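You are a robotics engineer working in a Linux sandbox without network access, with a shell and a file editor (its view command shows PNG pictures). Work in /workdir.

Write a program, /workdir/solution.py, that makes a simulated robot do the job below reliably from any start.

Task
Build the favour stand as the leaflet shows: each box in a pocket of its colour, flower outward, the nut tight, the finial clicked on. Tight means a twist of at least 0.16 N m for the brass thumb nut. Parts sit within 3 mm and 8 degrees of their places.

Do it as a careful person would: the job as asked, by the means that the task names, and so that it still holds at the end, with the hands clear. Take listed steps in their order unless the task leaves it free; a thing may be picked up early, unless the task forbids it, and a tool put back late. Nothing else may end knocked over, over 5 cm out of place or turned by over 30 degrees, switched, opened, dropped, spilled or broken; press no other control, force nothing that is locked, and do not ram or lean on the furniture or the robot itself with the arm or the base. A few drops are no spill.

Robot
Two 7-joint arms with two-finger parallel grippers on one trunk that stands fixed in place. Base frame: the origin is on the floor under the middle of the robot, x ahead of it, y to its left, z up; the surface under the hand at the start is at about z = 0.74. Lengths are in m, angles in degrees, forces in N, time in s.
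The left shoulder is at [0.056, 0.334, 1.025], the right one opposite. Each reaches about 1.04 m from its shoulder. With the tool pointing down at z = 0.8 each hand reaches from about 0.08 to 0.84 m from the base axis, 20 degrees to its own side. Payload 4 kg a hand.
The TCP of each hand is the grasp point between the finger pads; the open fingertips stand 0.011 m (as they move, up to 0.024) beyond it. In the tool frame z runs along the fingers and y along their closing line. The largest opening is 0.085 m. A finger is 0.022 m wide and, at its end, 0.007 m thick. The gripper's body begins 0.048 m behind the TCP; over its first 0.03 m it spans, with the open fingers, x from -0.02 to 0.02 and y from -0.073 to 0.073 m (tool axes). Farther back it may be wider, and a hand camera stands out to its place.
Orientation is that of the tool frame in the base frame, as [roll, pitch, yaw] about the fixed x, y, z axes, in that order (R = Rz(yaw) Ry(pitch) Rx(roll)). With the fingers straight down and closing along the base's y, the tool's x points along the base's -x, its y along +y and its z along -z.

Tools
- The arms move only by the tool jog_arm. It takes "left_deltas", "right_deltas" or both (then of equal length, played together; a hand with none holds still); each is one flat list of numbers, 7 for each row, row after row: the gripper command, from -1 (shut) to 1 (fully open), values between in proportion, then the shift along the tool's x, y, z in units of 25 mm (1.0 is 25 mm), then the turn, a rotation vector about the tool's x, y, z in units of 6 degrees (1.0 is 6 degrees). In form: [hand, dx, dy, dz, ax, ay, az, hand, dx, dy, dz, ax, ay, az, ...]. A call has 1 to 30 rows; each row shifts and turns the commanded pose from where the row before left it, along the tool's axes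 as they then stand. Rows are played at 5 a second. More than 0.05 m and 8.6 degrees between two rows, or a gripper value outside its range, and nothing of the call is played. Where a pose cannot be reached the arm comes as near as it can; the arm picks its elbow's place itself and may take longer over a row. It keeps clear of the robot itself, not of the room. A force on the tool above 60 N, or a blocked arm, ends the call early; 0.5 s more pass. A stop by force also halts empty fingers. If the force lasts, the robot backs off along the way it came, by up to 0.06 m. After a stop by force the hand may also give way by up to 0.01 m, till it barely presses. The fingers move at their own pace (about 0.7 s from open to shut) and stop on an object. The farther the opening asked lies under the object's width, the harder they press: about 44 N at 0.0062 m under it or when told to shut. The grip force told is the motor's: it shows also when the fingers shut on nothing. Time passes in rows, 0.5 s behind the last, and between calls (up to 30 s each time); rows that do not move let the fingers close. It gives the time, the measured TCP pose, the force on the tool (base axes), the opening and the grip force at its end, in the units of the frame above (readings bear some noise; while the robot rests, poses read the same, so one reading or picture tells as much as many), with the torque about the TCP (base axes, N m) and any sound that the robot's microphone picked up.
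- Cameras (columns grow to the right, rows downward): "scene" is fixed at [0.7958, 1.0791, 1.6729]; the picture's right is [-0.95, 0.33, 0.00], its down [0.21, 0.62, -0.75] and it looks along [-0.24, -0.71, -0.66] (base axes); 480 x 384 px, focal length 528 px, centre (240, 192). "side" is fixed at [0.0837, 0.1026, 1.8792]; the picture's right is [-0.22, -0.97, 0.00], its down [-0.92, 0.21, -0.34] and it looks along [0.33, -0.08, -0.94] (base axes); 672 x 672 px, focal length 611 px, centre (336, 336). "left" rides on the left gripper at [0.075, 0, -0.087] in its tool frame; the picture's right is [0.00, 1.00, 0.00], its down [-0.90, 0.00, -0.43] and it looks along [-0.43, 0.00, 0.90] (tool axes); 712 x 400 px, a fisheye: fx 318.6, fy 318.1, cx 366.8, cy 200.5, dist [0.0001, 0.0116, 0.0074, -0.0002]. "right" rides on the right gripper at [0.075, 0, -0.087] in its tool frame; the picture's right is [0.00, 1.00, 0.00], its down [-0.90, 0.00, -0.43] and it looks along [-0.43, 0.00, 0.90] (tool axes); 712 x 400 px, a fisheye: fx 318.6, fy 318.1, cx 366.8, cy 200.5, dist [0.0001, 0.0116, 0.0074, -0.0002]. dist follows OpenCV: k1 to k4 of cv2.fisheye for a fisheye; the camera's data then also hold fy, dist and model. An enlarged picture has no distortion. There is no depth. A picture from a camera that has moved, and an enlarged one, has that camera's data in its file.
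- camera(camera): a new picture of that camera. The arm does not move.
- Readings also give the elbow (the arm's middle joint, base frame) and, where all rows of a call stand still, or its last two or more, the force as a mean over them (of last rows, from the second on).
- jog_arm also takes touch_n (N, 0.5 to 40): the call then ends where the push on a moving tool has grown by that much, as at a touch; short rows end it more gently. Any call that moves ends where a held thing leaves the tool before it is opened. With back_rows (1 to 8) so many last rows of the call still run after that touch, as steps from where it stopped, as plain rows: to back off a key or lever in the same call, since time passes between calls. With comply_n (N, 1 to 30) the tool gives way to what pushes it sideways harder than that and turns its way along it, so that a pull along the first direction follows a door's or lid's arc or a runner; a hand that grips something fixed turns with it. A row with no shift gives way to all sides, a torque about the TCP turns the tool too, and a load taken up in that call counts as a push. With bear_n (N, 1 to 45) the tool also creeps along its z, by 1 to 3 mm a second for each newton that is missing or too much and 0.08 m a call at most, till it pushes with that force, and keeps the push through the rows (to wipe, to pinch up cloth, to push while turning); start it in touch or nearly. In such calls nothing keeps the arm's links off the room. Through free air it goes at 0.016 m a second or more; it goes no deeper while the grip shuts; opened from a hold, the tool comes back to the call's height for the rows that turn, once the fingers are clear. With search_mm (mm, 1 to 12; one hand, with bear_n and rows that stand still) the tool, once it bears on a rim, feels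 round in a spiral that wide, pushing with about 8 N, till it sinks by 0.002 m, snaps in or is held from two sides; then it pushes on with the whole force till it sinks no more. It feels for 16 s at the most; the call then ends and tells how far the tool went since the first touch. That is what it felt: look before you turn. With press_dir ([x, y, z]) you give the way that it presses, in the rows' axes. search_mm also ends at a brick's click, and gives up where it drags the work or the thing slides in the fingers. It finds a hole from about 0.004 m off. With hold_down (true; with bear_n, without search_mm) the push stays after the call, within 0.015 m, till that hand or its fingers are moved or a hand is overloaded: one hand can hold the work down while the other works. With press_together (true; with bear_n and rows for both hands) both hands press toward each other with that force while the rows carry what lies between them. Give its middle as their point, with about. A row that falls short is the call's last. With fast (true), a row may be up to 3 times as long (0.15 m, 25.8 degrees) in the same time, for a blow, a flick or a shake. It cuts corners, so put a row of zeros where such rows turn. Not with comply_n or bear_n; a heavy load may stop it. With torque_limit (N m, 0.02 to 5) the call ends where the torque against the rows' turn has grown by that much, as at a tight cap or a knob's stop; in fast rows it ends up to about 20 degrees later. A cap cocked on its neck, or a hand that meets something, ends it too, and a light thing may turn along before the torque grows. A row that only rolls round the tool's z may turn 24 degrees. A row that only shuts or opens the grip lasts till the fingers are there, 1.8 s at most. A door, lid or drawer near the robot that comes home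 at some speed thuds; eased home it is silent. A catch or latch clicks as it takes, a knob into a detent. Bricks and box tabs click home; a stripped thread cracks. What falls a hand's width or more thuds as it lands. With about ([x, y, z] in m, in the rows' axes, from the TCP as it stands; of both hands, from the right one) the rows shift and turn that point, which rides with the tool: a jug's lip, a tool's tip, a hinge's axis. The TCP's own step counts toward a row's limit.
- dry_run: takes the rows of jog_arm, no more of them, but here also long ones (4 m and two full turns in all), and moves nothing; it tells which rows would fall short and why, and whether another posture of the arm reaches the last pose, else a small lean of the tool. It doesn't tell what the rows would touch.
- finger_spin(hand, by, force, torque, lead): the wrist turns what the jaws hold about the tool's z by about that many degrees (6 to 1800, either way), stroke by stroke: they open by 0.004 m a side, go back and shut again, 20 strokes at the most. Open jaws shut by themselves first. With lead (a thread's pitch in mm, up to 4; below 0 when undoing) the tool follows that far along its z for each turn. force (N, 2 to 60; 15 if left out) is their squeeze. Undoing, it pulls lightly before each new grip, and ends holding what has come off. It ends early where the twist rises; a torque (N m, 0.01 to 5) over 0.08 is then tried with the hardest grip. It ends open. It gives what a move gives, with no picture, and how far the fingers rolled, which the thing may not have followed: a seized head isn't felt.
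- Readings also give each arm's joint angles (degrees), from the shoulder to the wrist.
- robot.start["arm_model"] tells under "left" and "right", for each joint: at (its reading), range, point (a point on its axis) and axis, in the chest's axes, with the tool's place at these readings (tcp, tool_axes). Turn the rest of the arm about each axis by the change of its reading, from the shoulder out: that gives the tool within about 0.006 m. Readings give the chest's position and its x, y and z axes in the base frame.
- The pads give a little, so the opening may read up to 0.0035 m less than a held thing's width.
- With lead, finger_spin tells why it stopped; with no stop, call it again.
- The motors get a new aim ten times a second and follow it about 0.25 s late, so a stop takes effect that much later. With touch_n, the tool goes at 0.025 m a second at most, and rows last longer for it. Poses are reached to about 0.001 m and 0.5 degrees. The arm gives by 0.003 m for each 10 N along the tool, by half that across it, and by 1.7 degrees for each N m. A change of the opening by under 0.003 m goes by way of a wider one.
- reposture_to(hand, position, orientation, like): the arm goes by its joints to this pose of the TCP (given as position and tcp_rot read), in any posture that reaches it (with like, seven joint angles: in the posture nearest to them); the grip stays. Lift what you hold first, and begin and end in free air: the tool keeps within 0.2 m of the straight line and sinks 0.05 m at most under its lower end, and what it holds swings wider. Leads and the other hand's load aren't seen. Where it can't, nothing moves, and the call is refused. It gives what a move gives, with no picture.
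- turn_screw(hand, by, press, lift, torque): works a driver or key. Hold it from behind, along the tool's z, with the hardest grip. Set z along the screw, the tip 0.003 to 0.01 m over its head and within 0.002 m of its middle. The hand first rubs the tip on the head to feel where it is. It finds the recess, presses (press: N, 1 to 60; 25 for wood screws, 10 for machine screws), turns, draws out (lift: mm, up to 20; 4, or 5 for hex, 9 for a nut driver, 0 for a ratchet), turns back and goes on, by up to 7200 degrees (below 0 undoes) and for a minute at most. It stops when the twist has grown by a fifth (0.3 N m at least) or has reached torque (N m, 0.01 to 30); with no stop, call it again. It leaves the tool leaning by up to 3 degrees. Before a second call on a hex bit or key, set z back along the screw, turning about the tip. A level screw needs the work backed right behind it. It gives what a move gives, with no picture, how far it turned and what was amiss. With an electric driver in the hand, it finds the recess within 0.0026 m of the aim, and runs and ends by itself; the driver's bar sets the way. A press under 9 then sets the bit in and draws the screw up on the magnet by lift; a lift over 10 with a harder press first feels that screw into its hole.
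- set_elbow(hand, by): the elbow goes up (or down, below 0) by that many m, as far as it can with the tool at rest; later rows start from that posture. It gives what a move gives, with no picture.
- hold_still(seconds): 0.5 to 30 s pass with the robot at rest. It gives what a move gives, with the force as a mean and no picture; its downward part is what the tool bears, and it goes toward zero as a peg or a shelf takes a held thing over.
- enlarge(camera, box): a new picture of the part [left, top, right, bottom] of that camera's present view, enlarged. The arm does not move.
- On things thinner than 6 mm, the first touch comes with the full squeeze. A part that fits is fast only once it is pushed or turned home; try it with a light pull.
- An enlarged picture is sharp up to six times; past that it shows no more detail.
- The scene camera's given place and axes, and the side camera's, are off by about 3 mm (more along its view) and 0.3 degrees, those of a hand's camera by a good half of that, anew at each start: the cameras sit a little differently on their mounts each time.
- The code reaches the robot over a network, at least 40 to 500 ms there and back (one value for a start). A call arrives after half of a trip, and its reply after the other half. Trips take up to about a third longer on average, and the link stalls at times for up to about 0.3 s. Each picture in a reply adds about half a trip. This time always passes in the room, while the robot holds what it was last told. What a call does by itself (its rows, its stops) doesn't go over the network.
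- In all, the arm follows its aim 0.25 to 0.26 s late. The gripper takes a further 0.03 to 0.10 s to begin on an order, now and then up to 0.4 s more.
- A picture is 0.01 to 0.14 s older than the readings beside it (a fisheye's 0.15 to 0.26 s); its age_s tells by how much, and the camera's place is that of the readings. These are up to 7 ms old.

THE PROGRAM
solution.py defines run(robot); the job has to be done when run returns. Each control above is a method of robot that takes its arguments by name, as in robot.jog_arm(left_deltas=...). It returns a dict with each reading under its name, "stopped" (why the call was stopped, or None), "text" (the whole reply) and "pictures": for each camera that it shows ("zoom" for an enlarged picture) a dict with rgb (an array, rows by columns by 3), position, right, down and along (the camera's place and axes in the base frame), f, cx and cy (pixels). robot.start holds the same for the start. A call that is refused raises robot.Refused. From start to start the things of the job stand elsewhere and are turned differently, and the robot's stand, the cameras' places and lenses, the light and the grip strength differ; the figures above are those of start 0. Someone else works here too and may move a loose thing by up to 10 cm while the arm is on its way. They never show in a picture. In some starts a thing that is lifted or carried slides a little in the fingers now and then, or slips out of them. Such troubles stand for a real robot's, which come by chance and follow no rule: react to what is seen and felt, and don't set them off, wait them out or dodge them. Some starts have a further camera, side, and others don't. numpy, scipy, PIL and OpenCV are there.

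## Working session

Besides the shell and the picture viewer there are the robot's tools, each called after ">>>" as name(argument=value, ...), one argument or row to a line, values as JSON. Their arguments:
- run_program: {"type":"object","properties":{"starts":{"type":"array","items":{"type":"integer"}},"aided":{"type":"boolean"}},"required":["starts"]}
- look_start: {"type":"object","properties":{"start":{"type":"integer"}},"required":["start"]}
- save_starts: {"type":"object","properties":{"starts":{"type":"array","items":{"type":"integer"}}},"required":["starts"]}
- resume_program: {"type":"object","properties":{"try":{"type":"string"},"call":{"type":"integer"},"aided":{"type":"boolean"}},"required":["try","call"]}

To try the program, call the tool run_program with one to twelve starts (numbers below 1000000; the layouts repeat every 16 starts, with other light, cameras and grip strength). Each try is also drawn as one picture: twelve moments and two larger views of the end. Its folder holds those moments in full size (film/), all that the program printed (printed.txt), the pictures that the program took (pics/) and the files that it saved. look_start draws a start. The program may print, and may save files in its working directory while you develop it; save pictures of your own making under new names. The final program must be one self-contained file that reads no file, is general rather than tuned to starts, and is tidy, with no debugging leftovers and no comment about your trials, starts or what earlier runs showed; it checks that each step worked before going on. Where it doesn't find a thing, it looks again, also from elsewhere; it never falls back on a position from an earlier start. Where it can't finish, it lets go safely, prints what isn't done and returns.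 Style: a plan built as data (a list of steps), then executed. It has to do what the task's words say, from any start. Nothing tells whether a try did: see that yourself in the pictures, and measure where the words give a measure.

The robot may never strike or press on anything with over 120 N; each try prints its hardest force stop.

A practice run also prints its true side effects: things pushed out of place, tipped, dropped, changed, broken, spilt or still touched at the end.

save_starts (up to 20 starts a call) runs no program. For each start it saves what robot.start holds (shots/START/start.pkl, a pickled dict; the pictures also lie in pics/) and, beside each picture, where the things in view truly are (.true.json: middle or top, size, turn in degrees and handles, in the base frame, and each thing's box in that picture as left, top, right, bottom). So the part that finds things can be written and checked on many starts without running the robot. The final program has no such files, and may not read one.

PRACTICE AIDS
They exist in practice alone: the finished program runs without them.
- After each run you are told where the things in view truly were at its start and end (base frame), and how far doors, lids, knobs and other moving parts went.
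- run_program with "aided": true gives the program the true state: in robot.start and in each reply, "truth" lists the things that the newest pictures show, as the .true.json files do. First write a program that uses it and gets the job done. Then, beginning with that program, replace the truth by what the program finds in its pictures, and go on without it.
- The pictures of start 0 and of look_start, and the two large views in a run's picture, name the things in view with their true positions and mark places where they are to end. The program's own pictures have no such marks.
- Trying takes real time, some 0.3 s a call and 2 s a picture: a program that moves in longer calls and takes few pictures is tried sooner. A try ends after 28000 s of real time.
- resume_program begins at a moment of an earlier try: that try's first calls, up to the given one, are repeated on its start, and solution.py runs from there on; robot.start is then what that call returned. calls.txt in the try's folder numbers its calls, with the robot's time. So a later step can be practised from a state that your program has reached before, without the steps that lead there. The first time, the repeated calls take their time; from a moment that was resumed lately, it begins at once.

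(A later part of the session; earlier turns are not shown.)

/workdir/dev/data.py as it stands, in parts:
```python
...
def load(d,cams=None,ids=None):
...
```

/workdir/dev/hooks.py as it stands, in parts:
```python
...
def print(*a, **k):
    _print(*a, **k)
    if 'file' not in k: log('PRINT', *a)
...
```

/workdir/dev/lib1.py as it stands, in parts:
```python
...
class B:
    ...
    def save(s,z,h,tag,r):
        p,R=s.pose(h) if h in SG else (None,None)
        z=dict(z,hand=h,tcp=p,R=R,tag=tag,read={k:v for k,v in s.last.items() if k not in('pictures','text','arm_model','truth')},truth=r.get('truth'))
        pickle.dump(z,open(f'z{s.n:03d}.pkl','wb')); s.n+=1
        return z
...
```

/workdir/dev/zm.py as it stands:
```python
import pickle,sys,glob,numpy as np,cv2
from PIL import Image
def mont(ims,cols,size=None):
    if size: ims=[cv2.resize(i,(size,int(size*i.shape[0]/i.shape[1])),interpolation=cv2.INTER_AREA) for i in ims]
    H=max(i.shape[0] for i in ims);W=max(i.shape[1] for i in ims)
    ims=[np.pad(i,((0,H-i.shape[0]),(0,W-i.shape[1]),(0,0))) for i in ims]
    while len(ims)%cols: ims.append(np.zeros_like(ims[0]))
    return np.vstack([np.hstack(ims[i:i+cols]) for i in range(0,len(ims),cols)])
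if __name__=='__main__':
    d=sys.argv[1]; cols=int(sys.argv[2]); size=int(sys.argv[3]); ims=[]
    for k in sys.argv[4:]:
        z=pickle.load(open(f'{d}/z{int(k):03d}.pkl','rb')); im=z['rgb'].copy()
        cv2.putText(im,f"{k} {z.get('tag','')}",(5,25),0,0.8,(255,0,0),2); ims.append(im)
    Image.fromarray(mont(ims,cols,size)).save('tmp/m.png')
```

View /workdir/tmp/m.png

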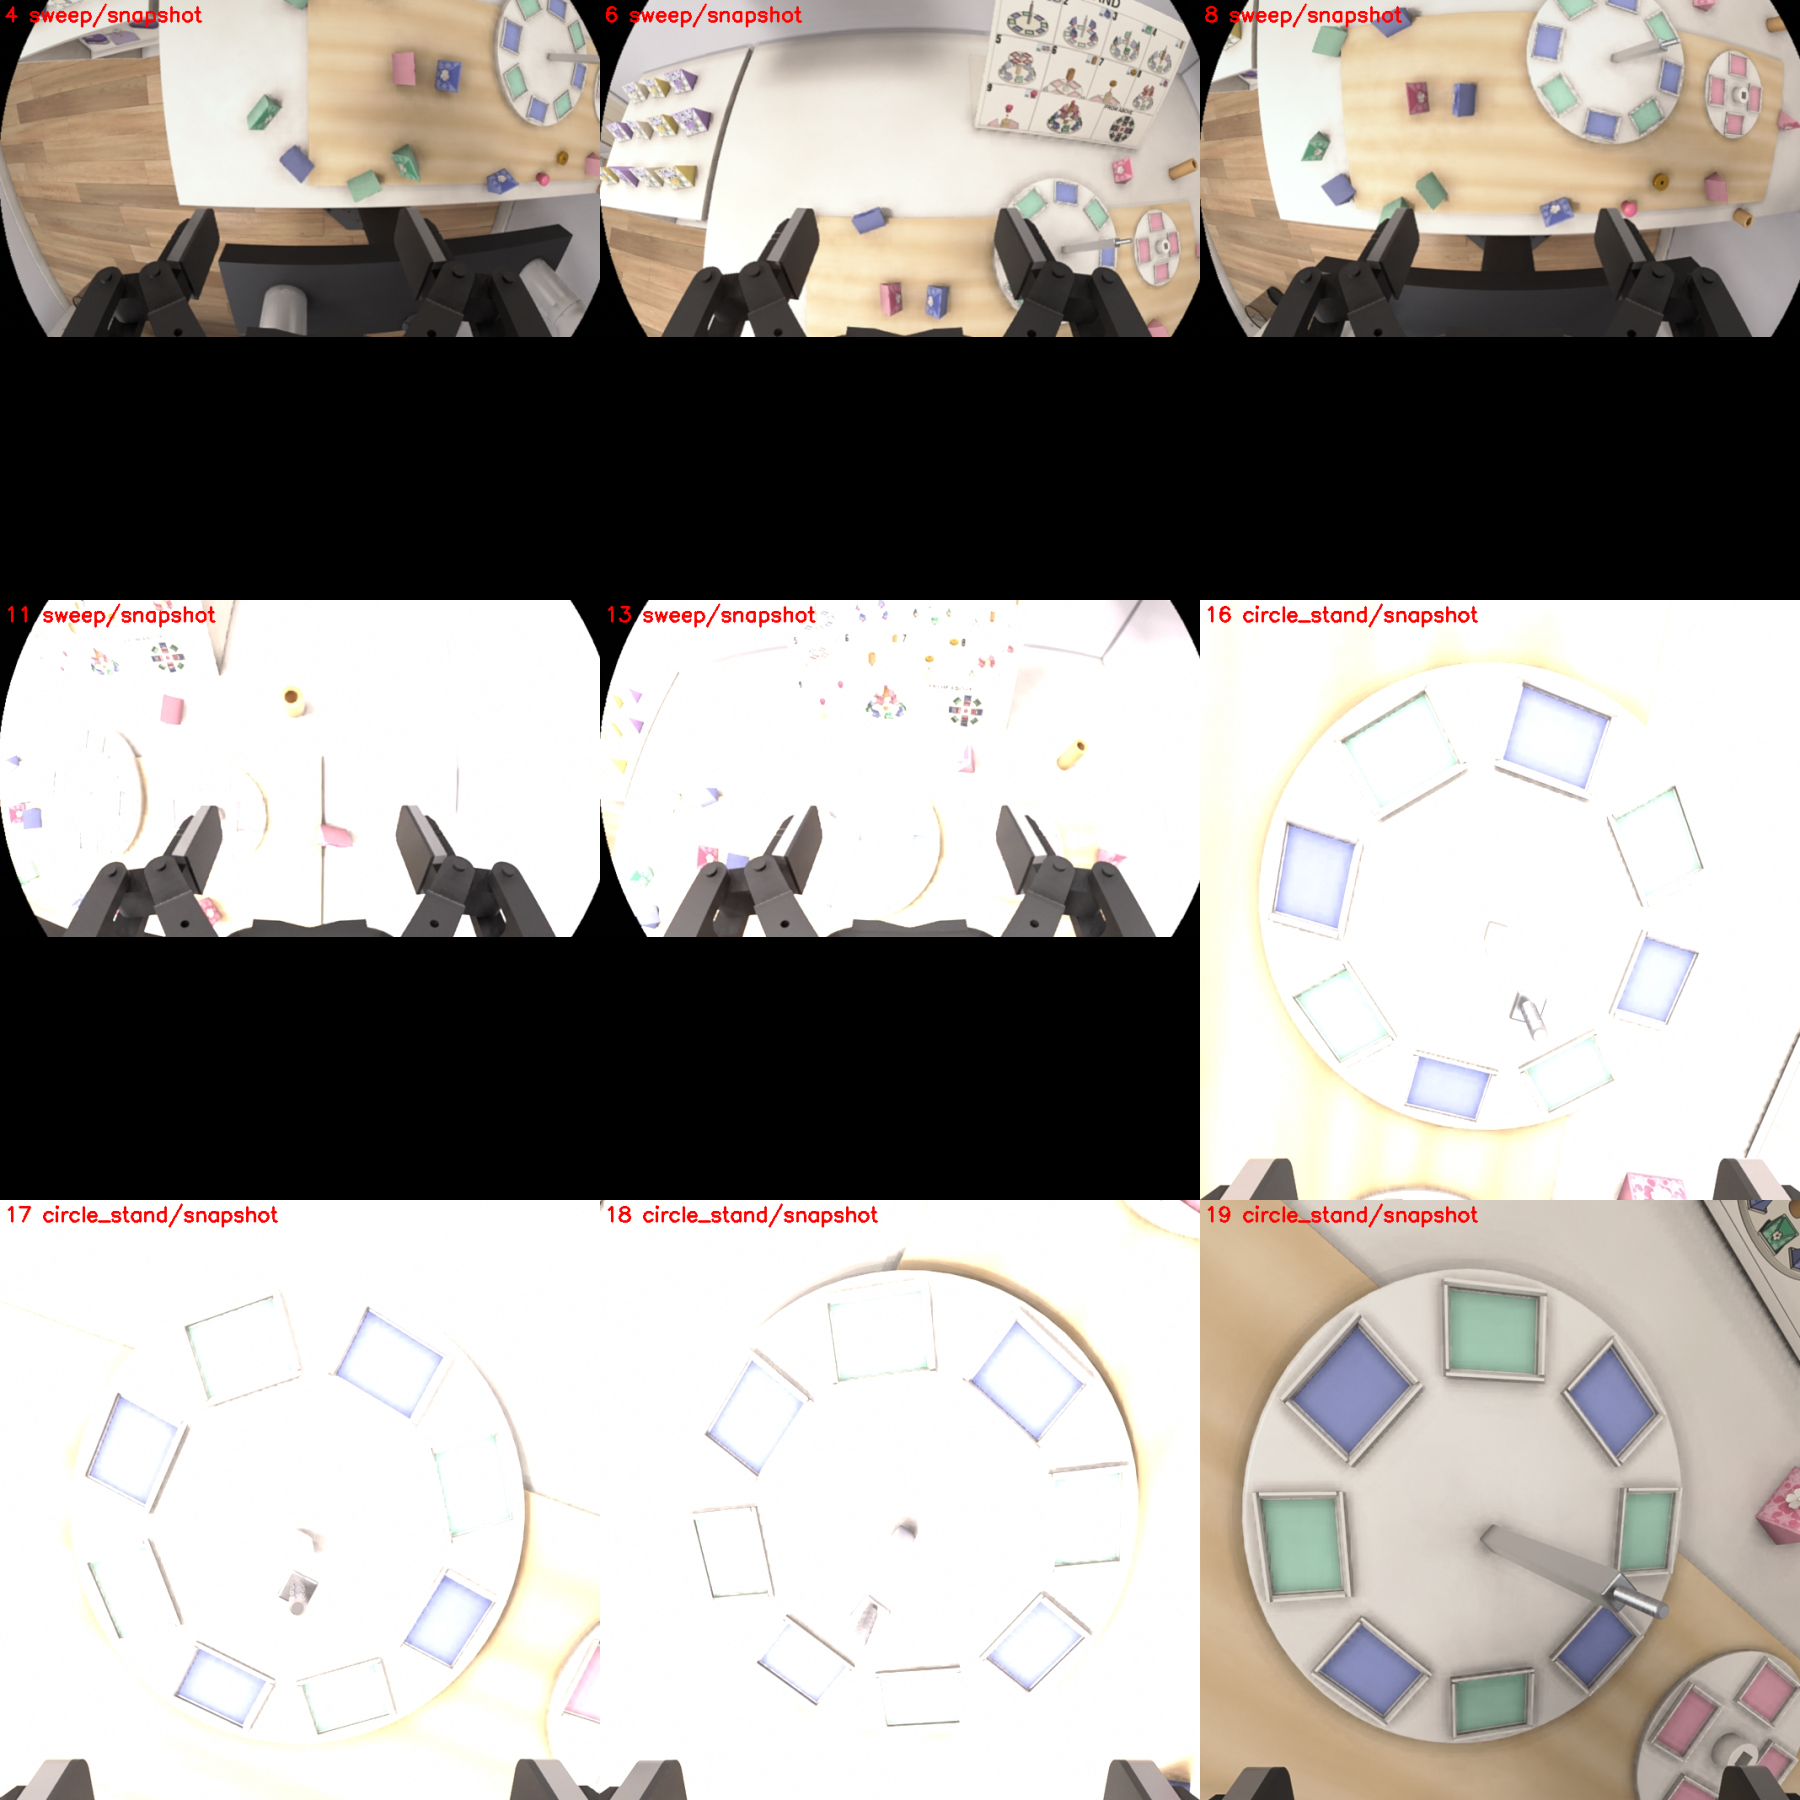

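```bash
cd /workdir; cat > tmp/x1.py <<'E'
import sys; sys.path.insert(0,'/workdir/dev')
import pickle,glob,numpy as np
for d in sorted(glob.glob('/workdir/runs/0[12]*_start*')):
    out={}
    fs=sorted(glob.glob(d+'/z*.pkl'))
    if len(fs)<16: continue
    for f in fs[:16]:
        z=pickle.load(open(f,'rb'))
        if 'hand' not in z: break
        g=z['rgb'][:230,100:600,1]
        out.setdefault(z['hand'],[]).append((int(np.percentile(g,80)),round(float((g>=253).mean()),2)))
    print(d.split('/')[-1],{h:(v[0],int(np.median([a for a,b in v])),np.median([b for a,b in v])) for h,v in out.items()})
E
dev/py tmp/x1.py; dev/py dev/zm.py runs/021_start43 2 700 0 1 2 3 46 47
```

```text
010_start1 {'left': ((220, 0.0), 222, np.float64(0.0)), 'right': ((183, 0.0), 194, np.float64(0.0))}
010_start11 {'left': ((255, 0.3), 243, np.float64(0.025)), 'right': ((182, 0.0), 208, np.float64(0.0))}
010_start6 {'left': ((227, 0.0), 207, np.float64(0.0)), 'right': ((171, 0.0), 205, np.float64(0.0))}
010_start9 {'left': ((255, 0.3), 242, np.float64(0.10500000000000001)), 'right': ((198, 0.0), 215, np.float64(0.025))}
012_start0 {'left': ((235, 0.03), 235, np.float64(0.0)), 'right': ((177, 0.0), 210, np.float64(0.0))}
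012_start2 {'left': ((255, 0.3), 230, np.float64(0.0)), 'right': ((176, 0.0), 183, np.float64(0.0))}
013_start1 {'left': ((220, 0.0), 230, np.float64(0.0)), 'right': ((183, 0.0), 204, np.float64(0.0))}
013_start10 {'left': ((218, 0.0), 218, np.float64(0.0)), 'right': ((187, 0.0), 195, np.float64(0.0))}
013_start11 {'left': ((255, 0.3), 248, np.float64(0.12)), 'right': ((182, 0.0), 212, np.float64(0.0))}
013_start12 {'left': ((238, 0.03), 238, np.float64(0.01)), 'right': ((205, 0.0), 211, np.float64(0.01))}
013_start13 {'left': ((198, 0.0), 201, np.float64(0.0)), 'right': ((181, 0.0), 202, np.float64(0.0))}
013_start3 {'left': ((227, 0.02), 232, np.float64(0.01)), 'right': ((189, 0.0), 208, np.float64(0.0))}
013_start4 {'left': ((201, 0.0), 198, np.float64(0.0)), 'right': ((166, 0.0), 197, np.float64(0.0))}
013_start5 {'left': ((191, 0.0), 214, np.float64(0.0)), 'right': ((183, 0.0), 194, np.float64(0.0))}
013_start6 {'left': ((227, 0.0), 227, np.float64(0.0)), 'right': ((171, 0.0), 205, np.float64(0.0))}
013_start7 {'left': ((195, 0.0), 203, np.float64(0.0)), 'right': ((173, 0.0), 191, np.float64(0.0))}
013_start8 {'left': ((241, 0.0), 223, np.float64(0.0)), 'right': ((167, 0.0), 183, np.float64(0.0))}
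013_start9 {'left': ((255, 0.3), 245, np.float64(0.1)), 'right': ((198, 0.0), 218, np.float64(0.02))}
014_start14 {'left': ((219, 0.0), 228, np.float64(0.0)), 'right': ((187, 0.0), 200, np.float64(0.0))}
014_start15 {'left': ((255, 0.29), 255, np.float64(0.37)), 'right': ((199, 0.02), 229, np.float64(0.02))}
015_start0 {'left': ((235, 0.03), 234, np.float64(0.0)), 'right': ((177, 0.0), 197, np.float64(0.0))}
015_start1 {'left': ((220, 0.0), 227, np.float64(0.0)), 'right': ((183, 0.0), 194, np.float64(0.0))}
015_start3 {'left': ((227, 0.02), 238, np.float64(0.035)), 'right': ((189, 0.0), 212, np.float64(0.005))}
017_start1 {'left': ((0, 0.0), 194, np.float64(0.0)), 'right': ((0, 0.0), 181, np.float64(0.0))}
019_start34 {'left': ((223, 0.0), 226, np.float64(0.0)), 'right': ((181, 0.0), 181, np.float64(0.0))}
019_start36 {'left': ((235, 0.0), 244, np.float64(0.045)), 'right': ((197, 0.0), 212, np.float64(0.005))}
019_start37 {'left': ((246, 0.17), 253, np.float64(0.22)), 'right': ((216, 0.02), 237, np.float64(0.075))}
019_start38 {'left': ((249, 0.16), 246, np.float64(0.095)), 'right': ((178, 0.0), 199, np.float64(0.0))}
019_start39 {'left': ((211, 0.0), 211, np.float64(0.0)), 'right': ((216, 0.01), 219, np.float64(0.005))}
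019_start40 {'left': ((211, 0.0), 206, np.float64(0.0)), 'right': ((203, 0.0), 222, np.float64(0.04))}
020_start38 {'left': ((0, 0.0), 217, np.float64(0.005)), 'right': ((0, 0.0), 182, np.float64(0.0))}
021_start32 {'left': ((226, 0.06), 229, np.float64(0.0)), 'right': ((208, 0.0), 213, np.float64(0.005))}
021_start41 {'left': ((239, 0.1), 246, np.float64(0.08)), 'right': ((214, 0.03), 214, np.float64(0.01))}
021_start42 {'left': ((241, 0.0), 243, np.float64(0.005)), 'right': ((201, 0.0), 211, np.float64(0.0))}
021_start43 {'left': ((236, 0.0), 232, np.float64(0.0)), 'right': ((255, 0.89), 255, np.float64(0.915))}
021_start44 {'left': ((244, 0.05), 227, np.float64(0.0)), 'right': ((210, 0.0), 210, np.float64(0.0))}
021_start45 {'left': ((233, 0.0), 222, np.float64(0.0)), 'right': ((161, 0.0), 189, np.float64(0.0))}
021_start46 {'left': ((204, 0.0), 222, np.float64(0.0)), 'right': ((180, 0.0), 194, np.float64(0.0))}
021_start47 {'left': ((195, 0.0), 206, np.float64(0.0)), 'right': ((182, 0.0), 188, np.float64(0.0))}
```

View /workdir/tmp/m.png

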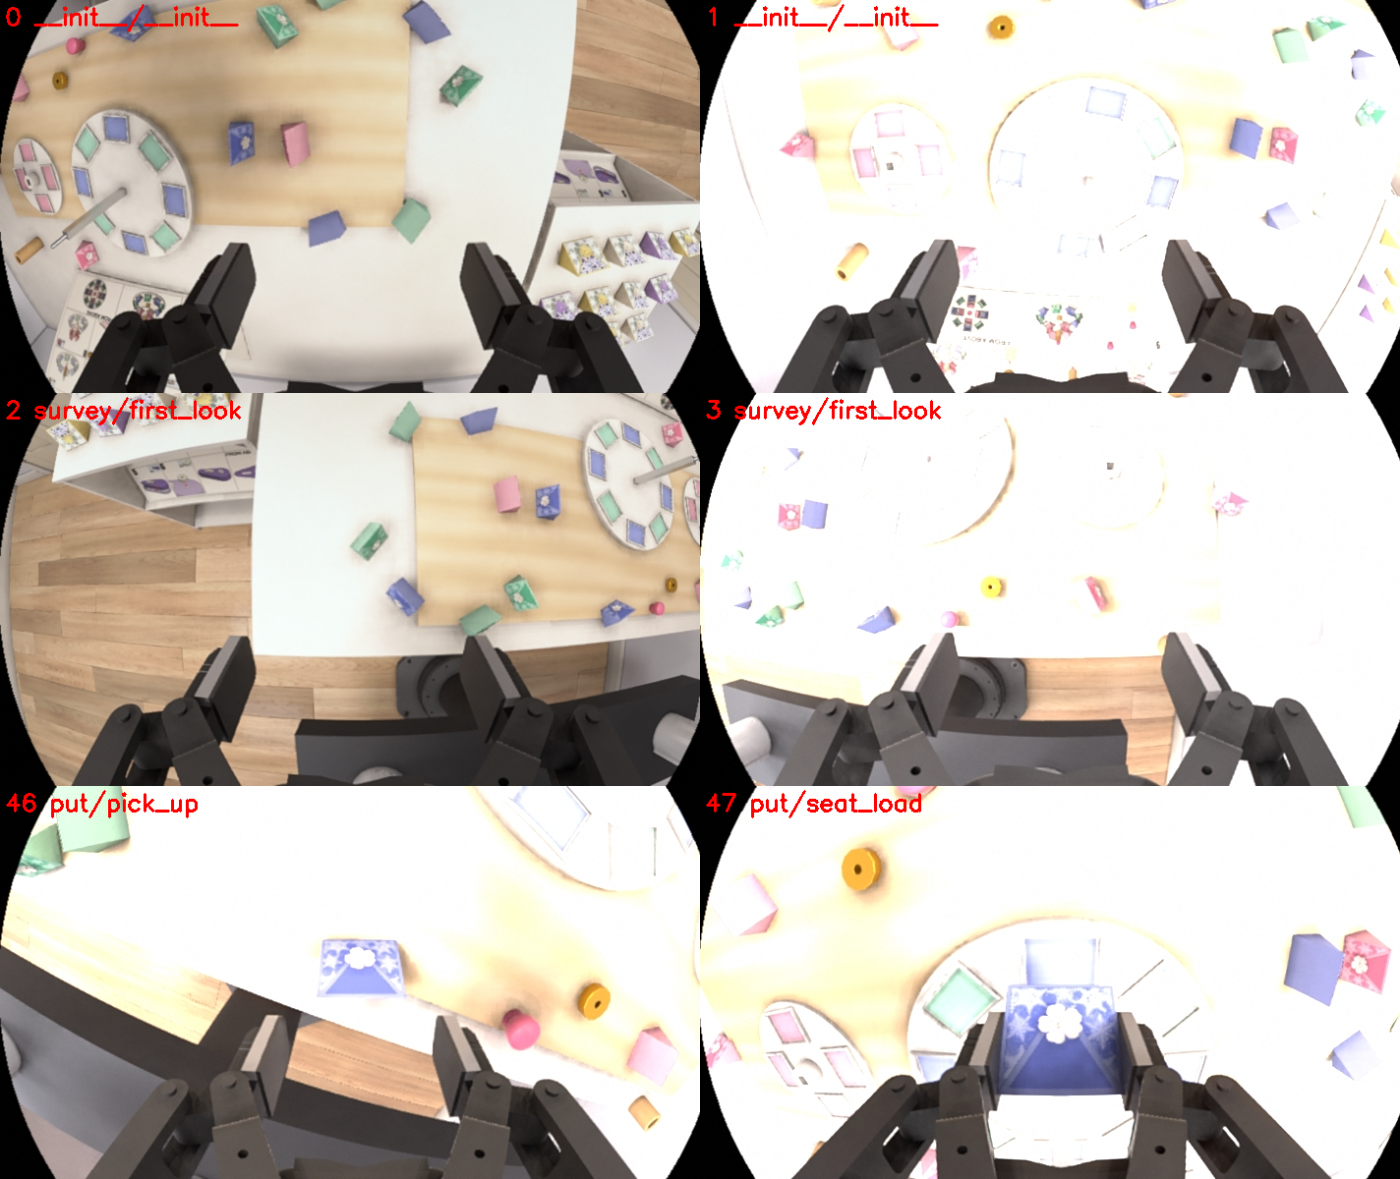

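>>> save_starts(
  starts=[1000,1001,1002,1003,1004,1005,1006,1007,1008,1009,1010,1011,1012,1013,1014,1015,1016,1017,1018,1019],
)

```text
shots/1000: start.pkl, pics/000_scene.true.json, pics/000_right.true.json, pics/000_left.true.json, pics/000_side.true.json
shots/1001: start.pkl, pics/000_scene.true.json, pics/000_right.true.json, pics/000_left.true.json, pics/000_side.true.json
shots/1002: start.pkl, pics/000_scene.true.json, pics/000_right.true.json, pics/000_left.true.json, pics/000_side.true.json
shots/1003: start.pkl, pics/000_scene.true.json, pics/000_right.true.json, pics/000_left.true.json, pics/000_side.true.json
shots/1004: start.pkl, pics/000_scene.true.json, pics/000_right.true.json, pics/000_left.true.json, pics/000_side.true.json
shots/1005: start.pkl, pics/000_scene.true.json, pics/000_right.true.json, pics/000_left.true.json, pics/000_side.true.json
shots/1006: start.pkl, pics/000_scene.true.json, pics/000_right.true.json, pics/000_left.true.json, pics/000_side.true.json
shots/1007: start.pkl, pics/000_scene.true.json, pics/000_right.true.json, pics/000_left.true.json, pics/000_side.true.json
shots/1008: start.pkl, pics/000_scene.true.json, pics/000_right.true.json, pics/000_left.true.json, pics/000_side.true.json
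shots/1009: start.pkl, pics/000_scene.true.json, pics/000_right.true.json, pics/000_left.true.json, pics/000_side.true.json
shots/1010: start.pkl, pics/000_scene.true.json, pics/000_right.true.json, pics/000_left.true.json, pics/000_side.true.json
shots/1011: start.pkl, pics/000_scene.true.json, pics/000_right.true.json, pics/000_left.true.json, pics/000_side.true.json
shots/1012: start.pkl, pics/000_scene.true.json, pics/000_right.true.json, pics/000_left.true.json, pics/000_side.true.json
shots/1013: start.pkl, pics/000_scene.true.json, pics/000_right.true.json, pics/000_left.true.json, pics/000_side.true.json
shots/1014: start.pkl, pics/000_scene.true.json, pics/000_right.true.json, pics/000_left.true.json, pics/000_side.true.json
shots/1015: start.pkl, pics/000_scene.true.json, pics/000_right.true.json, pics/000_left.true.json, pics/000_side.true.json
shots/1016: start.pkl, pics/000_scene.true.json, pics/000_right.true.json, pics/000_left.true.json, pics/000_side.true.json
shots/1017: start.pkl, pics/000_scene.true.json, pics/000_right.true.json, pics/000_left.true.json, pics/000_side.true.json
shots/1018: start.pkl, pics/000_scene.true.json, pics/000_right.true.json, pics/000_left.true.json, pics/000_side.true.json
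shots/1019: start.pkl, pics/000_scene.true.json, pics/000_right.true.json, pics/000_left.true.json, pics/000_side.true.json
```

```bash
df -h /workdir | tail -1; du -sh /workdir/shots /workdir/runs
```

```text
/dev/vda        252G  6.4G   75G   8% /
263M	/workdir/shots
4.6G	/workdir/runs
```

>>> save_starts(
  starts=[1020,1021,1022,1023,1024,1025,1026,1027,1028,1029,1030,1031,1032,1033,1034,1035,1036,1037,1038,1039],
)

```text
shots/1020: start.pkl, pics/000_scene.true.json, pics/000_right.true.json, pics/000_left.true.json, pics/000_side.true.json
shots/1021: start.pkl, pics/000_scene.true.json, pics/000_right.true.json, pics/000_left.true.json, pics/000_side.true.json
shots/1022: start.pkl, pics/000_scene.true.json, pics/000_right.true.json, pics/000_left.true.json, pics/000_side.true.json
shots/1023: start.pkl, pics/000_scene.true.json, pics/000_right.true.json, pics/000_left.true.json, pics/000_side.true.json
shots/1024: start.pkl, pics/000_scene.true.json, pics/000_right.true.json, pics/000_left.true.json, pics/000_side.true.json
shots/1025: start.pkl, pics/000_scene.true.json, pics/000_right.true.json, pics/000_left.true.json, pics/000_side.true.json
shots/1026: start.pkl, pics/000_scene.true.json, pics/000_right.true.json, pics/000_left.true.json, pics/000_side.true.json
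shots/1027: start.pkl, pics/000_scene.true.json, pics/000_right.true.json, pics/000_left.true.json, pics/000_side.true.json
shots/1028: start.pkl, pics/000_scene.true.json, pics/000_right.true.json, pics/000_left.true.json, pics/000_side.true.json
shots/1029: start.pkl, pics/000_scene.true.json, pics/000_right.true.json, pics/000_left.true.json, pics/000_side.true.json
shots/1030: start.pkl, pics/000_scene.true.json, pics/000_right.true.json, pics/000_left.true.json, pics/000_side.true.json
shots/1031: start.pkl, pics/000_scene.true.json, pics/000_right.true.json, pics/000_left.true.json, pics/000_side.true.json
shots/1032: start.pkl, pics/000_scene.true.json, pics/000_right.true.json, pics/000_left.true.json, pics/000_side.true.json
shots/1033: start.pkl, pics/000_scene.true.json, pics/000_right.true.json, pics/000_left.true.json, pics/000_side.true.json
shots/1034: start.pkl, pics/000_scene.true.json, pics/000_right.true.json, pics/000_left.true.json, pics/000_side.true.json
shots/1035: start.pkl, pics/000_scene.true.json, pics/000_right.true.json, pics/000_left.true.json, pics/000_side.true.json
shots/1036: start.pkl, pics/000_scene.true.json, pics/000_right.true.json, pics/000_left.true.json, pics/000_side.true.json
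shots/1037: start.pkl, pics/000_scene.true.json, pics/000_right.true.json, pics/000_left.true.json, pics/000_side.true.json
shots/1038: start.pkl, pics/000_scene.true.json, pics/000_right.true.json, pics/000_left.true.json, pics/000_side.true.json
shots/1039: start.pkl, pics/000_scene.true.json, pics/000_right.true.json, pics/000_left.true.json, pics/000_side.true.json
```

>>> save_starts(
  starts=[1040,1041,1042,1043,1044,1045,1046,1047,1048,1049,1050,1051,1052,1053,1054,1055,1056,1057,1058,1059],
)

```text
shots/1040: start.pkl, pics/000_scene.true.json, pics/000_right.true.json, pics/000_left.true.json, pics/000_side.true.json
shots/1041: start.pkl, pics/000_scene.true.json, pics/000_right.true.json, pics/000_left.true.json, pics/000_side.true.json
shots/1042: start.pkl, pics/000_scene.true.json, pics/000_right.true.json, pics/000_left.true.json, pics/000_side.true.json
shots/1043: start.pkl, pics/000_scene.true.json, pics/000_right.true.json, pics/000_left.true.json, pics/000_side.true.json
shots/1044: start.pkl, pics/000_scene.true.json, pics/000_right.true.json, pics/000_left.true.json, pics/000_side.true.json
shots/1045: start.pkl, pics/000_scene.true.json, pics/000_right.true.json, pics/000_left.true.json, pics/000_side.true.json
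shots/1046: start.pkl, pics/000_scene.true.json, pics/000_right.true.json, pics/000_left.true.json, pics/000_side.true.json
shots/1047: start.pkl, pics/000_scene.true.json, pics/000_right.true.json, pics/000_left.true.json, pics/000_side.true.json
shots/1048: start.pkl, pics/000_scene.true.json, pics/000_right.true.json, pics/000_left.true.json, pics/000_side.true.json
shots/1049: start.pkl, pics/000_scene.true.json, pics/000_right.true.json, pics/000_left.true.json, pics/000_side.true.json
shots/1050: start.pkl, pics/000_scene.true.json, pics/000_right.true.json, pics/000_left.true.json, pics/000_side.true.json
shots/1051: start.pkl, pics/000_scene.true.json, pics/000_right.true.json, pics/000_left.true.json, pics/000_side.true.json
shots/1052: start.pkl, pics/000_scene.true.json, pics/000_right.true.json, pics/000_left.true.json, pics/000_side.true.json
shots/1053: start.pkl, pics/000_scene.true.json, pics/000_right.true.json, pics/000_left.true.json, pics/000_side.true.json
shots/1054: start.pkl, pics/000_scene.true.json, pics/000_right.true.json, pics/000_left.true.json, pics/000_side.true.json
shots/1055: start.pkl, pics/000_scene.true.json, pics/000_right.true.json, pics/000_left.true.json, pics/000_side.true.json
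shots/1056: start.pkl, pics/000_scene.true.json, pics/000_right.true.json, pics/000_left.true.json, pics/000_side.true.json
shots/1057: start.pkl, pics/000_scene.true.json, pics/000_right.true.json, pics/000_left.true.json, pics/000_side.true.json
shots/1058: start.pkl, pics/000_scene.true.json, pics/000_right.true.json, pics/000_left.true.json, pics/000_side.true.json
shots/1059: start.pkl, pics/000_scene.true.json, pics/000_right.true.json, pics/000_left.true.json, pics/000_side.true.json
```

>>> save_starts(
  starts=[1060,1061,1062,1063,1064,1065,1066,1067,1068,1069,1070,1071,1072,1073,1074,1075,1076,1077,1078,1079],
)

```text
shots/1060: start.pkl, pics/000_scene.true.json, pics/000_right.true.json, pics/000_left.true.json, pics/000_side.true.json
shots/1061: start.pkl, pics/000_scene.true.json, pics/000_right.true.json, pics/000_left.true.json, pics/000_side.true.json
shots/1062: start.pkl, pics/000_scene.true.json, pics/000_right.true.json, pics/000_left.true.json, pics/000_side.true.json
shots/1063: start.pkl, pics/000_scene.true.json, pics/000_right.true.json, pics/000_left.true.json, pics/000_side.true.json
shots/1064: start.pkl, pics/000_scene.true.json, pics/000_right.true.json, pics/000_left.true.json, pics/000_side.true.json
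shots/1065: start.pkl, pics/000_scene.true.json, pics/000_right.true.json, pics/000_left.true.json, pics/000_side.true.json
shots/1066: start.pkl, pics/000_scene.true.json, pics/000_right.true.json, pics/000_left.true.json, pics/000_side.true.json
shots/1067: start.pkl, pics/000_scene.true.json, pics/000_right.true.json, pics/000_left.true.json, pics/000_side.true.json
shots/1068: start.pkl, pics/000_scene.true.json, pics/000_right.true.json, pics/000_left.true.json, pics/000_side.true.json
shots/1069: start.pkl, pics/000_scene.true.json, pics/000_right.true.json, pics/000_left.true.json, pics/000_side.true.json
shots/1070: start.pkl, pics/000_scene.true.json, pics/000_right.true.json, pics/000_left.true.json, pics/000_side.true.json
shots/1071: start.pkl, pics/000_scene.true.json, pics/000_right.true.json, pics/000_left.true.json, pics/000_side.true.json
shots/1072: start.pkl, pics/000_scene.true.json, pics/000_right.true.json, pics/000_left.true.json, pics/000_side.true.json
shots/1073: start.pkl, pics/000_scene.true.json, pics/000_right.true.json, pics/000_left.true.json, pics/000_side.true.json
shots/1074: start.pkl, pics/000_scene.true.json, pics/000_right.true.json, pics/000_left.true.json, pics/000_side.true.json
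shots/1075: start.pkl, pics/000_scene.true.json, pics/000_right.true.json, pics/000_left.true.json, pics/000_side.true.json
shots/1076: start.pkl, pics/000_scene.true.json, pics/000_right.true.json, pics/000_left.true.json, pics/000_side.true.json
shots/1077: start.pkl, pics/000_scene.true.json, pics/000_right.true.json, pics/000_left.true.json, pics/000_side.true.json
shots/1078: start.pkl, pics/000_scene.true.json, pics/000_right.true.json, pics/000_left.true.json, pics/000_side.true.json
shots/1079: start.pkl, pics/000_scene.true.json, pics/000_right.true.json, pics/000_left.true.json, pics/000_side.true.json
```

```bash
cd /workdir; cat > tmp/x2.py <<'E'
import sys; sys.path.insert(0,'/workdir/dev')
import pickle,glob,numpy as np,cv2
from zm import mont
from PIL import Image
rows=[]
for f in glob.glob('/workdir/shots/*/start.pkl'):
    n=int(f.split('/')[-2]); s=pickle.load(open(f,'rb'))
    for h in ('left','right'):
        im=s['pictures'][h]['rgb']; g=im[:230,100:600,1]
        rows.append((round(float((g>=253).mean()),2),int(np.percentile(g,80)),n,h,im))
rows.sort(key=lambda r:(r[0],r[1]))
print(len(rows)); print([r[:4] for r in rows[:8]]); print([r[:4] for r in rows[-30:]])
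ims=[]
for r in rows[:3]+rows[-9:]:
    im=r[4].copy(); cv2.putText(im,f'{r[2]} {r[3]} {r[0]}',(5,30),0,1,(255,0,0),2); ims.append(im)
Image.fromarray(mont(ims,3,560)).save('tmp/m.png')
E
dev/py tmp/x2.py
```

```text
224
[(0.0, 135, 1077, 'right'), (0.0, 154, 1056, 'left'), (0.0, 157, 1021, 'right'), (0.0, 160, 1070, 'right'), (0.0, 161, 1045, 'right'), (0.0, 162, 1024, 'right'), (0.0, 165, 1019, 'right'), (0.0, 166, 1052, 'right')]
[(0.16, 243, 1013, 'left'), (0.16, 250, 1011, 'left'), (0.17, 243, 1029, 'left'), (0.18, 251, 1010, 'left'), (0.19, 248, 1072, 'left'), (0.19, 249, 1030, 'left'), (0.21, 254, 1062, 'left'), (0.22, 254, 1034, 'right'), (0.22, 254, 1055, 'left'), (0.22, 254, 16, 'left'), (0.23, 254, 1070, 'left'), (0.25, 254, 1025, 'left'), (0.26, 254, 1074, 'left'), (0.26, 254, 1021, 'left'), (0.27, 254, 1039, 'left'), (0.27, 254, 1033, 'left'), (0.28, 255, 1047, 'left'), (0.28, 255, 1014, 'left'), (0.29, 254, 1073, 'left'), (0.29, 254, 1048, 'right'), (0.29, 255, 1078, 'left'), (0.29, 255, 15, 'left'), (0.3, 255, 9, 'left'), (0.3, 255, 2, 'left'), (0.3, 255, 11, 'left'), (0.37, 255, 1053, 'left'), (0.39, 255, 1005, 'left'), (0.39, 255, 1069, 'left'), (0.41, 255, 1059, 'left'), (0.5, 255, 1042, 'left')]
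```

View /workdir/tmp/m.png

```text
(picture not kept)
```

```bash
cd /workdir; grep -c REFUSED runs/0{19,20,21}_*/log.txt | tr '\n' ' '; echo; grep -v ' pic ' runs/021_start43/log.txt | awk '$1>=290' | grep -E '^[0-9]+ +\. |REFUSED|PRINT' | sed -E 's/ +/ /g; s/ F \[.*Tz [-0-9.]+//' | cut -c1-170 | head -32; echo; grep -v ' pic ' runs/021_start47/log.txt | grep -B6 -A8 -m1 REFUSED | sed -E 's/ +/ /g; s/ F \[.*Tz [-0-9.]+//' | cut -c1-190
```

```text
runs/019_start34/log.txt:0 runs/019_start36/log.txt:1 runs/019_start37/log.txt:0 runs/019_start38/log.txt:0 runs/019_start39/log.txt:0 runs/019_start40/log.txt:3 runs/020_start38/log.txt:0 runs/021_start32/log.txt:1 runs/021_start41/log.txt:0 runs/021_start42/log.txt:0 runs/021_start43/log.txt:5 runs/021_start44/log.txt:1 runs/021_start45/log.txt:0 runs/021_start46/log.txt:0 runs/021_start47/log.txt:2 
290 . 98 jog_ r 4 [0.344, -0.08, 0.8414] [39, 28, -2, 112, 1, 43, -19] w 0.0459 9.2 
299 . 99 repo r [0.4846, -0.1408, 0.8624] [-0.3, 0.2, -0.1] 3 [21, 32, -3, 98, 2, 48, 144] w 0.0459 9.7 
299 PRINT Looking again: the stand is not where it was.
300 . 101 jog_ r 3 [0.4868, -0.1409, 0.9021] [21, 29, -4, 95, 2, 55, 144] w 0.0459 8.6 
307 . 102 repo r [0.4461, -0.6039, 1.0505] [0.1, 0.1, 0.5] 0 [-37, 20, 0, 81, -3, 74, 38] w 0.0459 9.4 
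309 . 104 repo r [0.6067, -0.5843, 1.0502] [0.7, -0.3, 0.2] 1 [-32, 25, -1, 77, -14, 56, 37] w 0.0459 9.4 
313 . 106 repo r [0.5961, -0.4341, 1.0697] [0.1, -0.1, -0.3] 4 [29, 10, 55, 112, -56, 30, 66] w 0.0459 9.1 
313 REFUSED reposture_to it found no way there; nothing moved
313 REFUSED reposture_to it found no way there; nothing moved
315 . 108 jog_ r 3 [0.6041, -0.417, 1.0849] [31, 8, 54, 113, -58, 26, 67] w 0.0459 9.4 
316 . 109 jog_ r 3 [0.6115, -0.3981, 1.0986] [33, 6, 51, 114, -60, 21, 67] w 0.0459 9.4 
318 . 110 jog_ r 3 [0.6164, -0.383, 1.1111] [34, 5, 49, 115, -62, 16, 68] w 0.0459 9.4 
319 . 111 jog_ r 2 [0.6189, -0.3665, 1.124] [36, 3, 47, 115, -63, 13, 68] w 0.0459 9.2 
320 . 112 jog_ r 2 [0.6196, -0.3525, 1.133] [38, 2, 46, 116, -64, 9, 68] w 0.0459 9.0 
321 . 113 jog_ r 2 [0.6178, -0.3383, 1.1406] [39, 1, 43, 117, -66, 5, 68] w 0.0459 9.2 
323 . 114 jog_ r 2 [0.6153, -0.3263, 1.1441] [40, 0, 42, 118, -67, 2, 68] w 0.0459 9.2 
324 . 115 jog_ r 2 [0.6113, -0.3149, 1.1462] [42, 0, 40, 119, -67, 0, 67] w 0.0459 9.1 
324 REFUSED reposture_to it found no way there; nothing moved
326 . 116 repo r [0.5869, -0.2763, 1.1461] [0.2, -0.3, -0.0] 5 [68, -6, 54, 122, -82, -14, 78] w 0.0459 9.1 
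328 . 117 repo r [0.5357, -0.2435, 1.0696] [-0.3, 0.5, -0.4] 2 [102, -11, 74, 126, -100, -29, 92] w 0.0459 9.3 
328 REFUSED reposture_to it found no way there; nothing moved
328 REFUSED reposture_to it found no way there; nothing moved
330 . 119 jog_ r 3 [0.547, -0.2358, 1.0873] [101, -11, 73, 125, -97, -27, 90] w 0.0459 9.2 
332 . 120 jog_ r 3 [0.5578, -0.2249, 1.1025] [100, -11, 73, 124, -93, -24, 86] w 0.0459 8.9 
333 . 121 jog_ r 2 [0.5627, -0.2155, 1.1181] [98, -11, 70, 124, -90, -24, 83] w 0.0459 9.3 
334 . 122 jog_ r 2 [0.5699, -0.2053, 1.1323] [99, -12, 71, 123, -87, -23, 81] w 0.0459 9.2 
335 . 123 jog_ r 2 [0.5744, -0.1949, 1.1457] [99, -13, 70, 122, -83, -21, 79] w 0.0459 9.5 
336 . 124 jog_ r 2 [0.5769, -0.1849, 1.1564] [100, -14, 70, 122, -82, -20, 78] w 0.0459 9.4 
338 . 125 jog_ r 2 [0.5794, -0.1771, 1.1665] [100, -14, 70, 121, -81, -19, 78] w 0.0426 0.0 {'heard': 'thud, thud'}
338 PRINT Looking again: the blue box has left the fingers.
338 PRINT Looking again: the right arm has no free way.
338 PRINT Looking again: the right arm has no free way.

364 fit long pillar 1 [47] d [-0.55, 0.06, -0.02] [-0.0, -0.0, 0.1] sup 0.69 48
366 . 172 jog_ r 3 [0.5582, -0.3392, 0.8067] [31, 41, 45, 125, 74, -27, 96] w 0.0483 0.0 
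368 . 173 jog_ r 3 {'touch_n': 5} [0.5762, -0.3387, 0.772] [30, 48, 44, 122, 67, -30, 100] w 0.0483 0.2 
370 . 174 jog_ r 1 [0.5761, -0.3386, 0.7719] [30, 48, 44, 122, 67, -30, 99] w 0.0321 23.8 
372 . 175 jog_ r 5 [0.5747, -0.3381, 0.8316] [30, 37, 43, 121, 88, -23, 82] w 0.0321 24.4 
372 PICK_UP cpu 0.2 True long pillar[0.6081, -0.34, 0.8156]t89.8y87
372 REFUSED reposture_to it found no way there; nothing moved
372 REFUSED reposture_to it found no way there; nothing moved
375 . 176 jog_ r 3 [0.5913, -0.3475, 0.8413] [31, 37, 44, 120, 84, -20, 83] w 0.028 0.1 stopped in row 3 (right hand): the held thing left the tool; the commanded pose is now the 
375 PRINT Looking again: the long pillar has left the fingers.
376 . 177 jog_ r 4 [0.5899, -0.3475, 0.8815] [34, 32, 48, 118, 103, -21, 64] w 0.028 0.2 
380 . 178 repo r [0.5454, -0.5478, 1.0194] [-0.3, -0.7, 0.1] 1 [10, 13, 25, 114, 50, 23, 40] w 0.028 0.1 
383 . 179 repo r [0.342, -0.396, 1.0498] [-0.0, -0.0, -0.2] 3 [-11, -5, 2, 111, -1, 69, 14] w 0.028 0.0 
385 . 180 jog_ r 1 [0.3421, -0.3962, 1.0495] [-11, -5, 3, 111, -1, 69, 14] w 0.0851 0.1 
388 . 182 repo r [0.5019, -0.376, 1.05] [-0.1, -0.0, 0.0] 0 [-8, 2, 0, 108, -5, 44, 11] w 0.0851 0.1 
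```

```bash
cd /workdir; for r in runs/019_* runs/020_* runs/021_*; do grep -v ' pic ' $r/log.txt | awk -v r=$r '/PICK_UP|CHOOSE/{last=$0; t=$1} /^[0-9]+ +\. /{c=$0} /has left the fingers/{print r, $0; print "    ", substr(last,1,90); print "    ", c}' | sed -E 's/ +/ /g; s/\[-?[0-9]+(, -?[0-9]+){6}\]//; s/Tz [-0-9.]+//' | cut -c1-200; done
```

```text
runs/019_start34 134 PRINT Looking again: the blue box has left the fingers.
 130 PICK_UP cpu 0.1 True blue box[0.5297, 0.2991, 0.831]t0.1y91
 134 . 49 repo l [0.478, 0.1711, 0.8567] [13.3, 25.5, -6.4] 15  F [0.8, -1.0, -0.1]  w 0.0425 0.1 stopped (left hand): the held thing left the tool; the commanded pose is now the measured {'stopped (l
runs/021_start32 124 PRINT Looking again: the blue box has left the fingers.
 120 PICK_UP cpu 0.1 True blue box[0.5002, 0.352, 0.8312]t0.1y40
 124 . 50 repo l [0.6944, 0.1212, 0.8578] [-8.1, 145.1, -3.9] 31  F [-0.3, -2.1, -0.5]  w 0.0433 0.0 stopped (left hand): the held thing left the tool; the commanded pose is now the measured {'stopped
runs/021_start32 902 PRINT Looking again: the pink box has left the fingers.
 899 PICK_UP cpu 0.1 True pink box[0.5841, -0.529, 0.8217]t0.2y-134
 902 . 364 repo r [0.6423, -0.2515, 0.8989] [42.8, -176.8, -43.9] 33  F [-0.9, 2.6, 0.3]  w 0.0429 0.1 stopped (right hand): the held thing left the tool; the commanded pose is now the measured {'stop
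runs/021_start43 338 PRINT Looking again: the blue box has left the fingers.
 290 PICK_UP cpu 0.1 True blue box[0.3424, -0.081, 0.8301]t4.0y113
 338 . 125 jog_ r 2 [0.5794, -0.1771, 1.1665]  F [-0.5, -0.1, -0.5]  w 0.0426 0.0 {'heard': 'thud, thud'}
runs/021_start44 407 PRINT Looking again: the upper tier has left the fingers.
 396 CHOOSE cpu 0.7 right upper tier[0.46, -0.3291, 0.7616]t0.3y90 grasp 1 cost 1.1 open 0.
 407 . 198 jog_ r 5 [0.4627, -0.3413, 0.8438]  F [0.6, -0.1, 0.4]  w 0.0204 0.1 stopped in row 5 (right hand): the held thing left the tool; the commanded pose is now the 
runs/021_start45 195 PRINT Looking again: the blue box has left the fingers.
 192 PICK_UP cpu 0.1 True blue box[0.5815, 0.3852, 0.8316]t0.2y97
 195 . 80 repo l [0.5382, 0.3097, 0.8736] [84.2, 79.8, -31.3] 42  F [0.6, -1.5, 1.5]  w 0.0426 0.1 stopped (left hand): the held thing left the tool; the commanded pose is now the measured {'stopped (
runs/021_start45 437 PRINT Looking again: the blue box has left the fingers.
 432 PICK_UP cpu 0.1 True blue box[0.3779, -0.0658, 0.8313]t0.1y-90
 437 . 187 repo l [0.5149, -0.0117, 0.862] [-0.2, -0.0, -0.4] 0  F [-0.3, 1.0, 0.0]  w 0.0424 0.0 stopped (left hand): the held thing left the tool; the commanded pose is now the measured {'stopped (l
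runs/021_start45 655 PRINT Looking again: the blue box has left the fingers.
 649 PICK_UP cpu 0.1 True blue box[0.3795, -0.0672, 0.8314]t0.2y29
 655 . 281 jog_ r 11 {'touch_n': 4} [0.515, -0.0158, 0.8296]  F [0.7, 0.8, 0.5]  w 0.0428 0.4 stopped in row 3 (right hand): the force on the tool changed by as much as was asked; the 
runs/021_start46 135 PRINT Looking again: the blue box has left the fingers.
 128 PICK_UP cpu 0.1 True blue box[0.5486, 0.3432, 0.8288]t30.7y174
 135 . 51 repo l [0.4646, -0.0074, 0.8637] [0.5, -0.0, 0.4] 1  F [-0.9, 0.2, 0.7]  w 0.0429 0.1 stopped (left hand): the held thing left the tool; the commanded pose is now the measured {'heard': 'thu
runs/021_start46 471 PRINT Looking again: the mint box has left the fingers.
 467 PICK_UP cpu 0.9 True mint box[0.2725, 0.3208, 0.8277]t15.5y-172
 471 . 197 repo r [0.2898, -0.055, 1.0175] [14.3, 34.1, -8.0] 6  F [-1.1, -0.6, 0.2]  w 0.0426 0.1 stopped (right hand): the held thing left the tool; the commanded pose is now the measured {'stopped 
runs/021_start47 375 PRINT Looking again: the long pillar has left the fingers.
 372 PICK_UP cpu 0.2 True long pillar[0.6081, -0.34, 0.8156]t89.8y87
 375 . 176 jog_ r 3 [0.5913, -0.3475, 0.8413]  F [-0.2, 0.1, 0.3]  w 0.028 0.1 stopped in row 3 (right hand): the held thing left the tool; the commanded pose is now the 
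```

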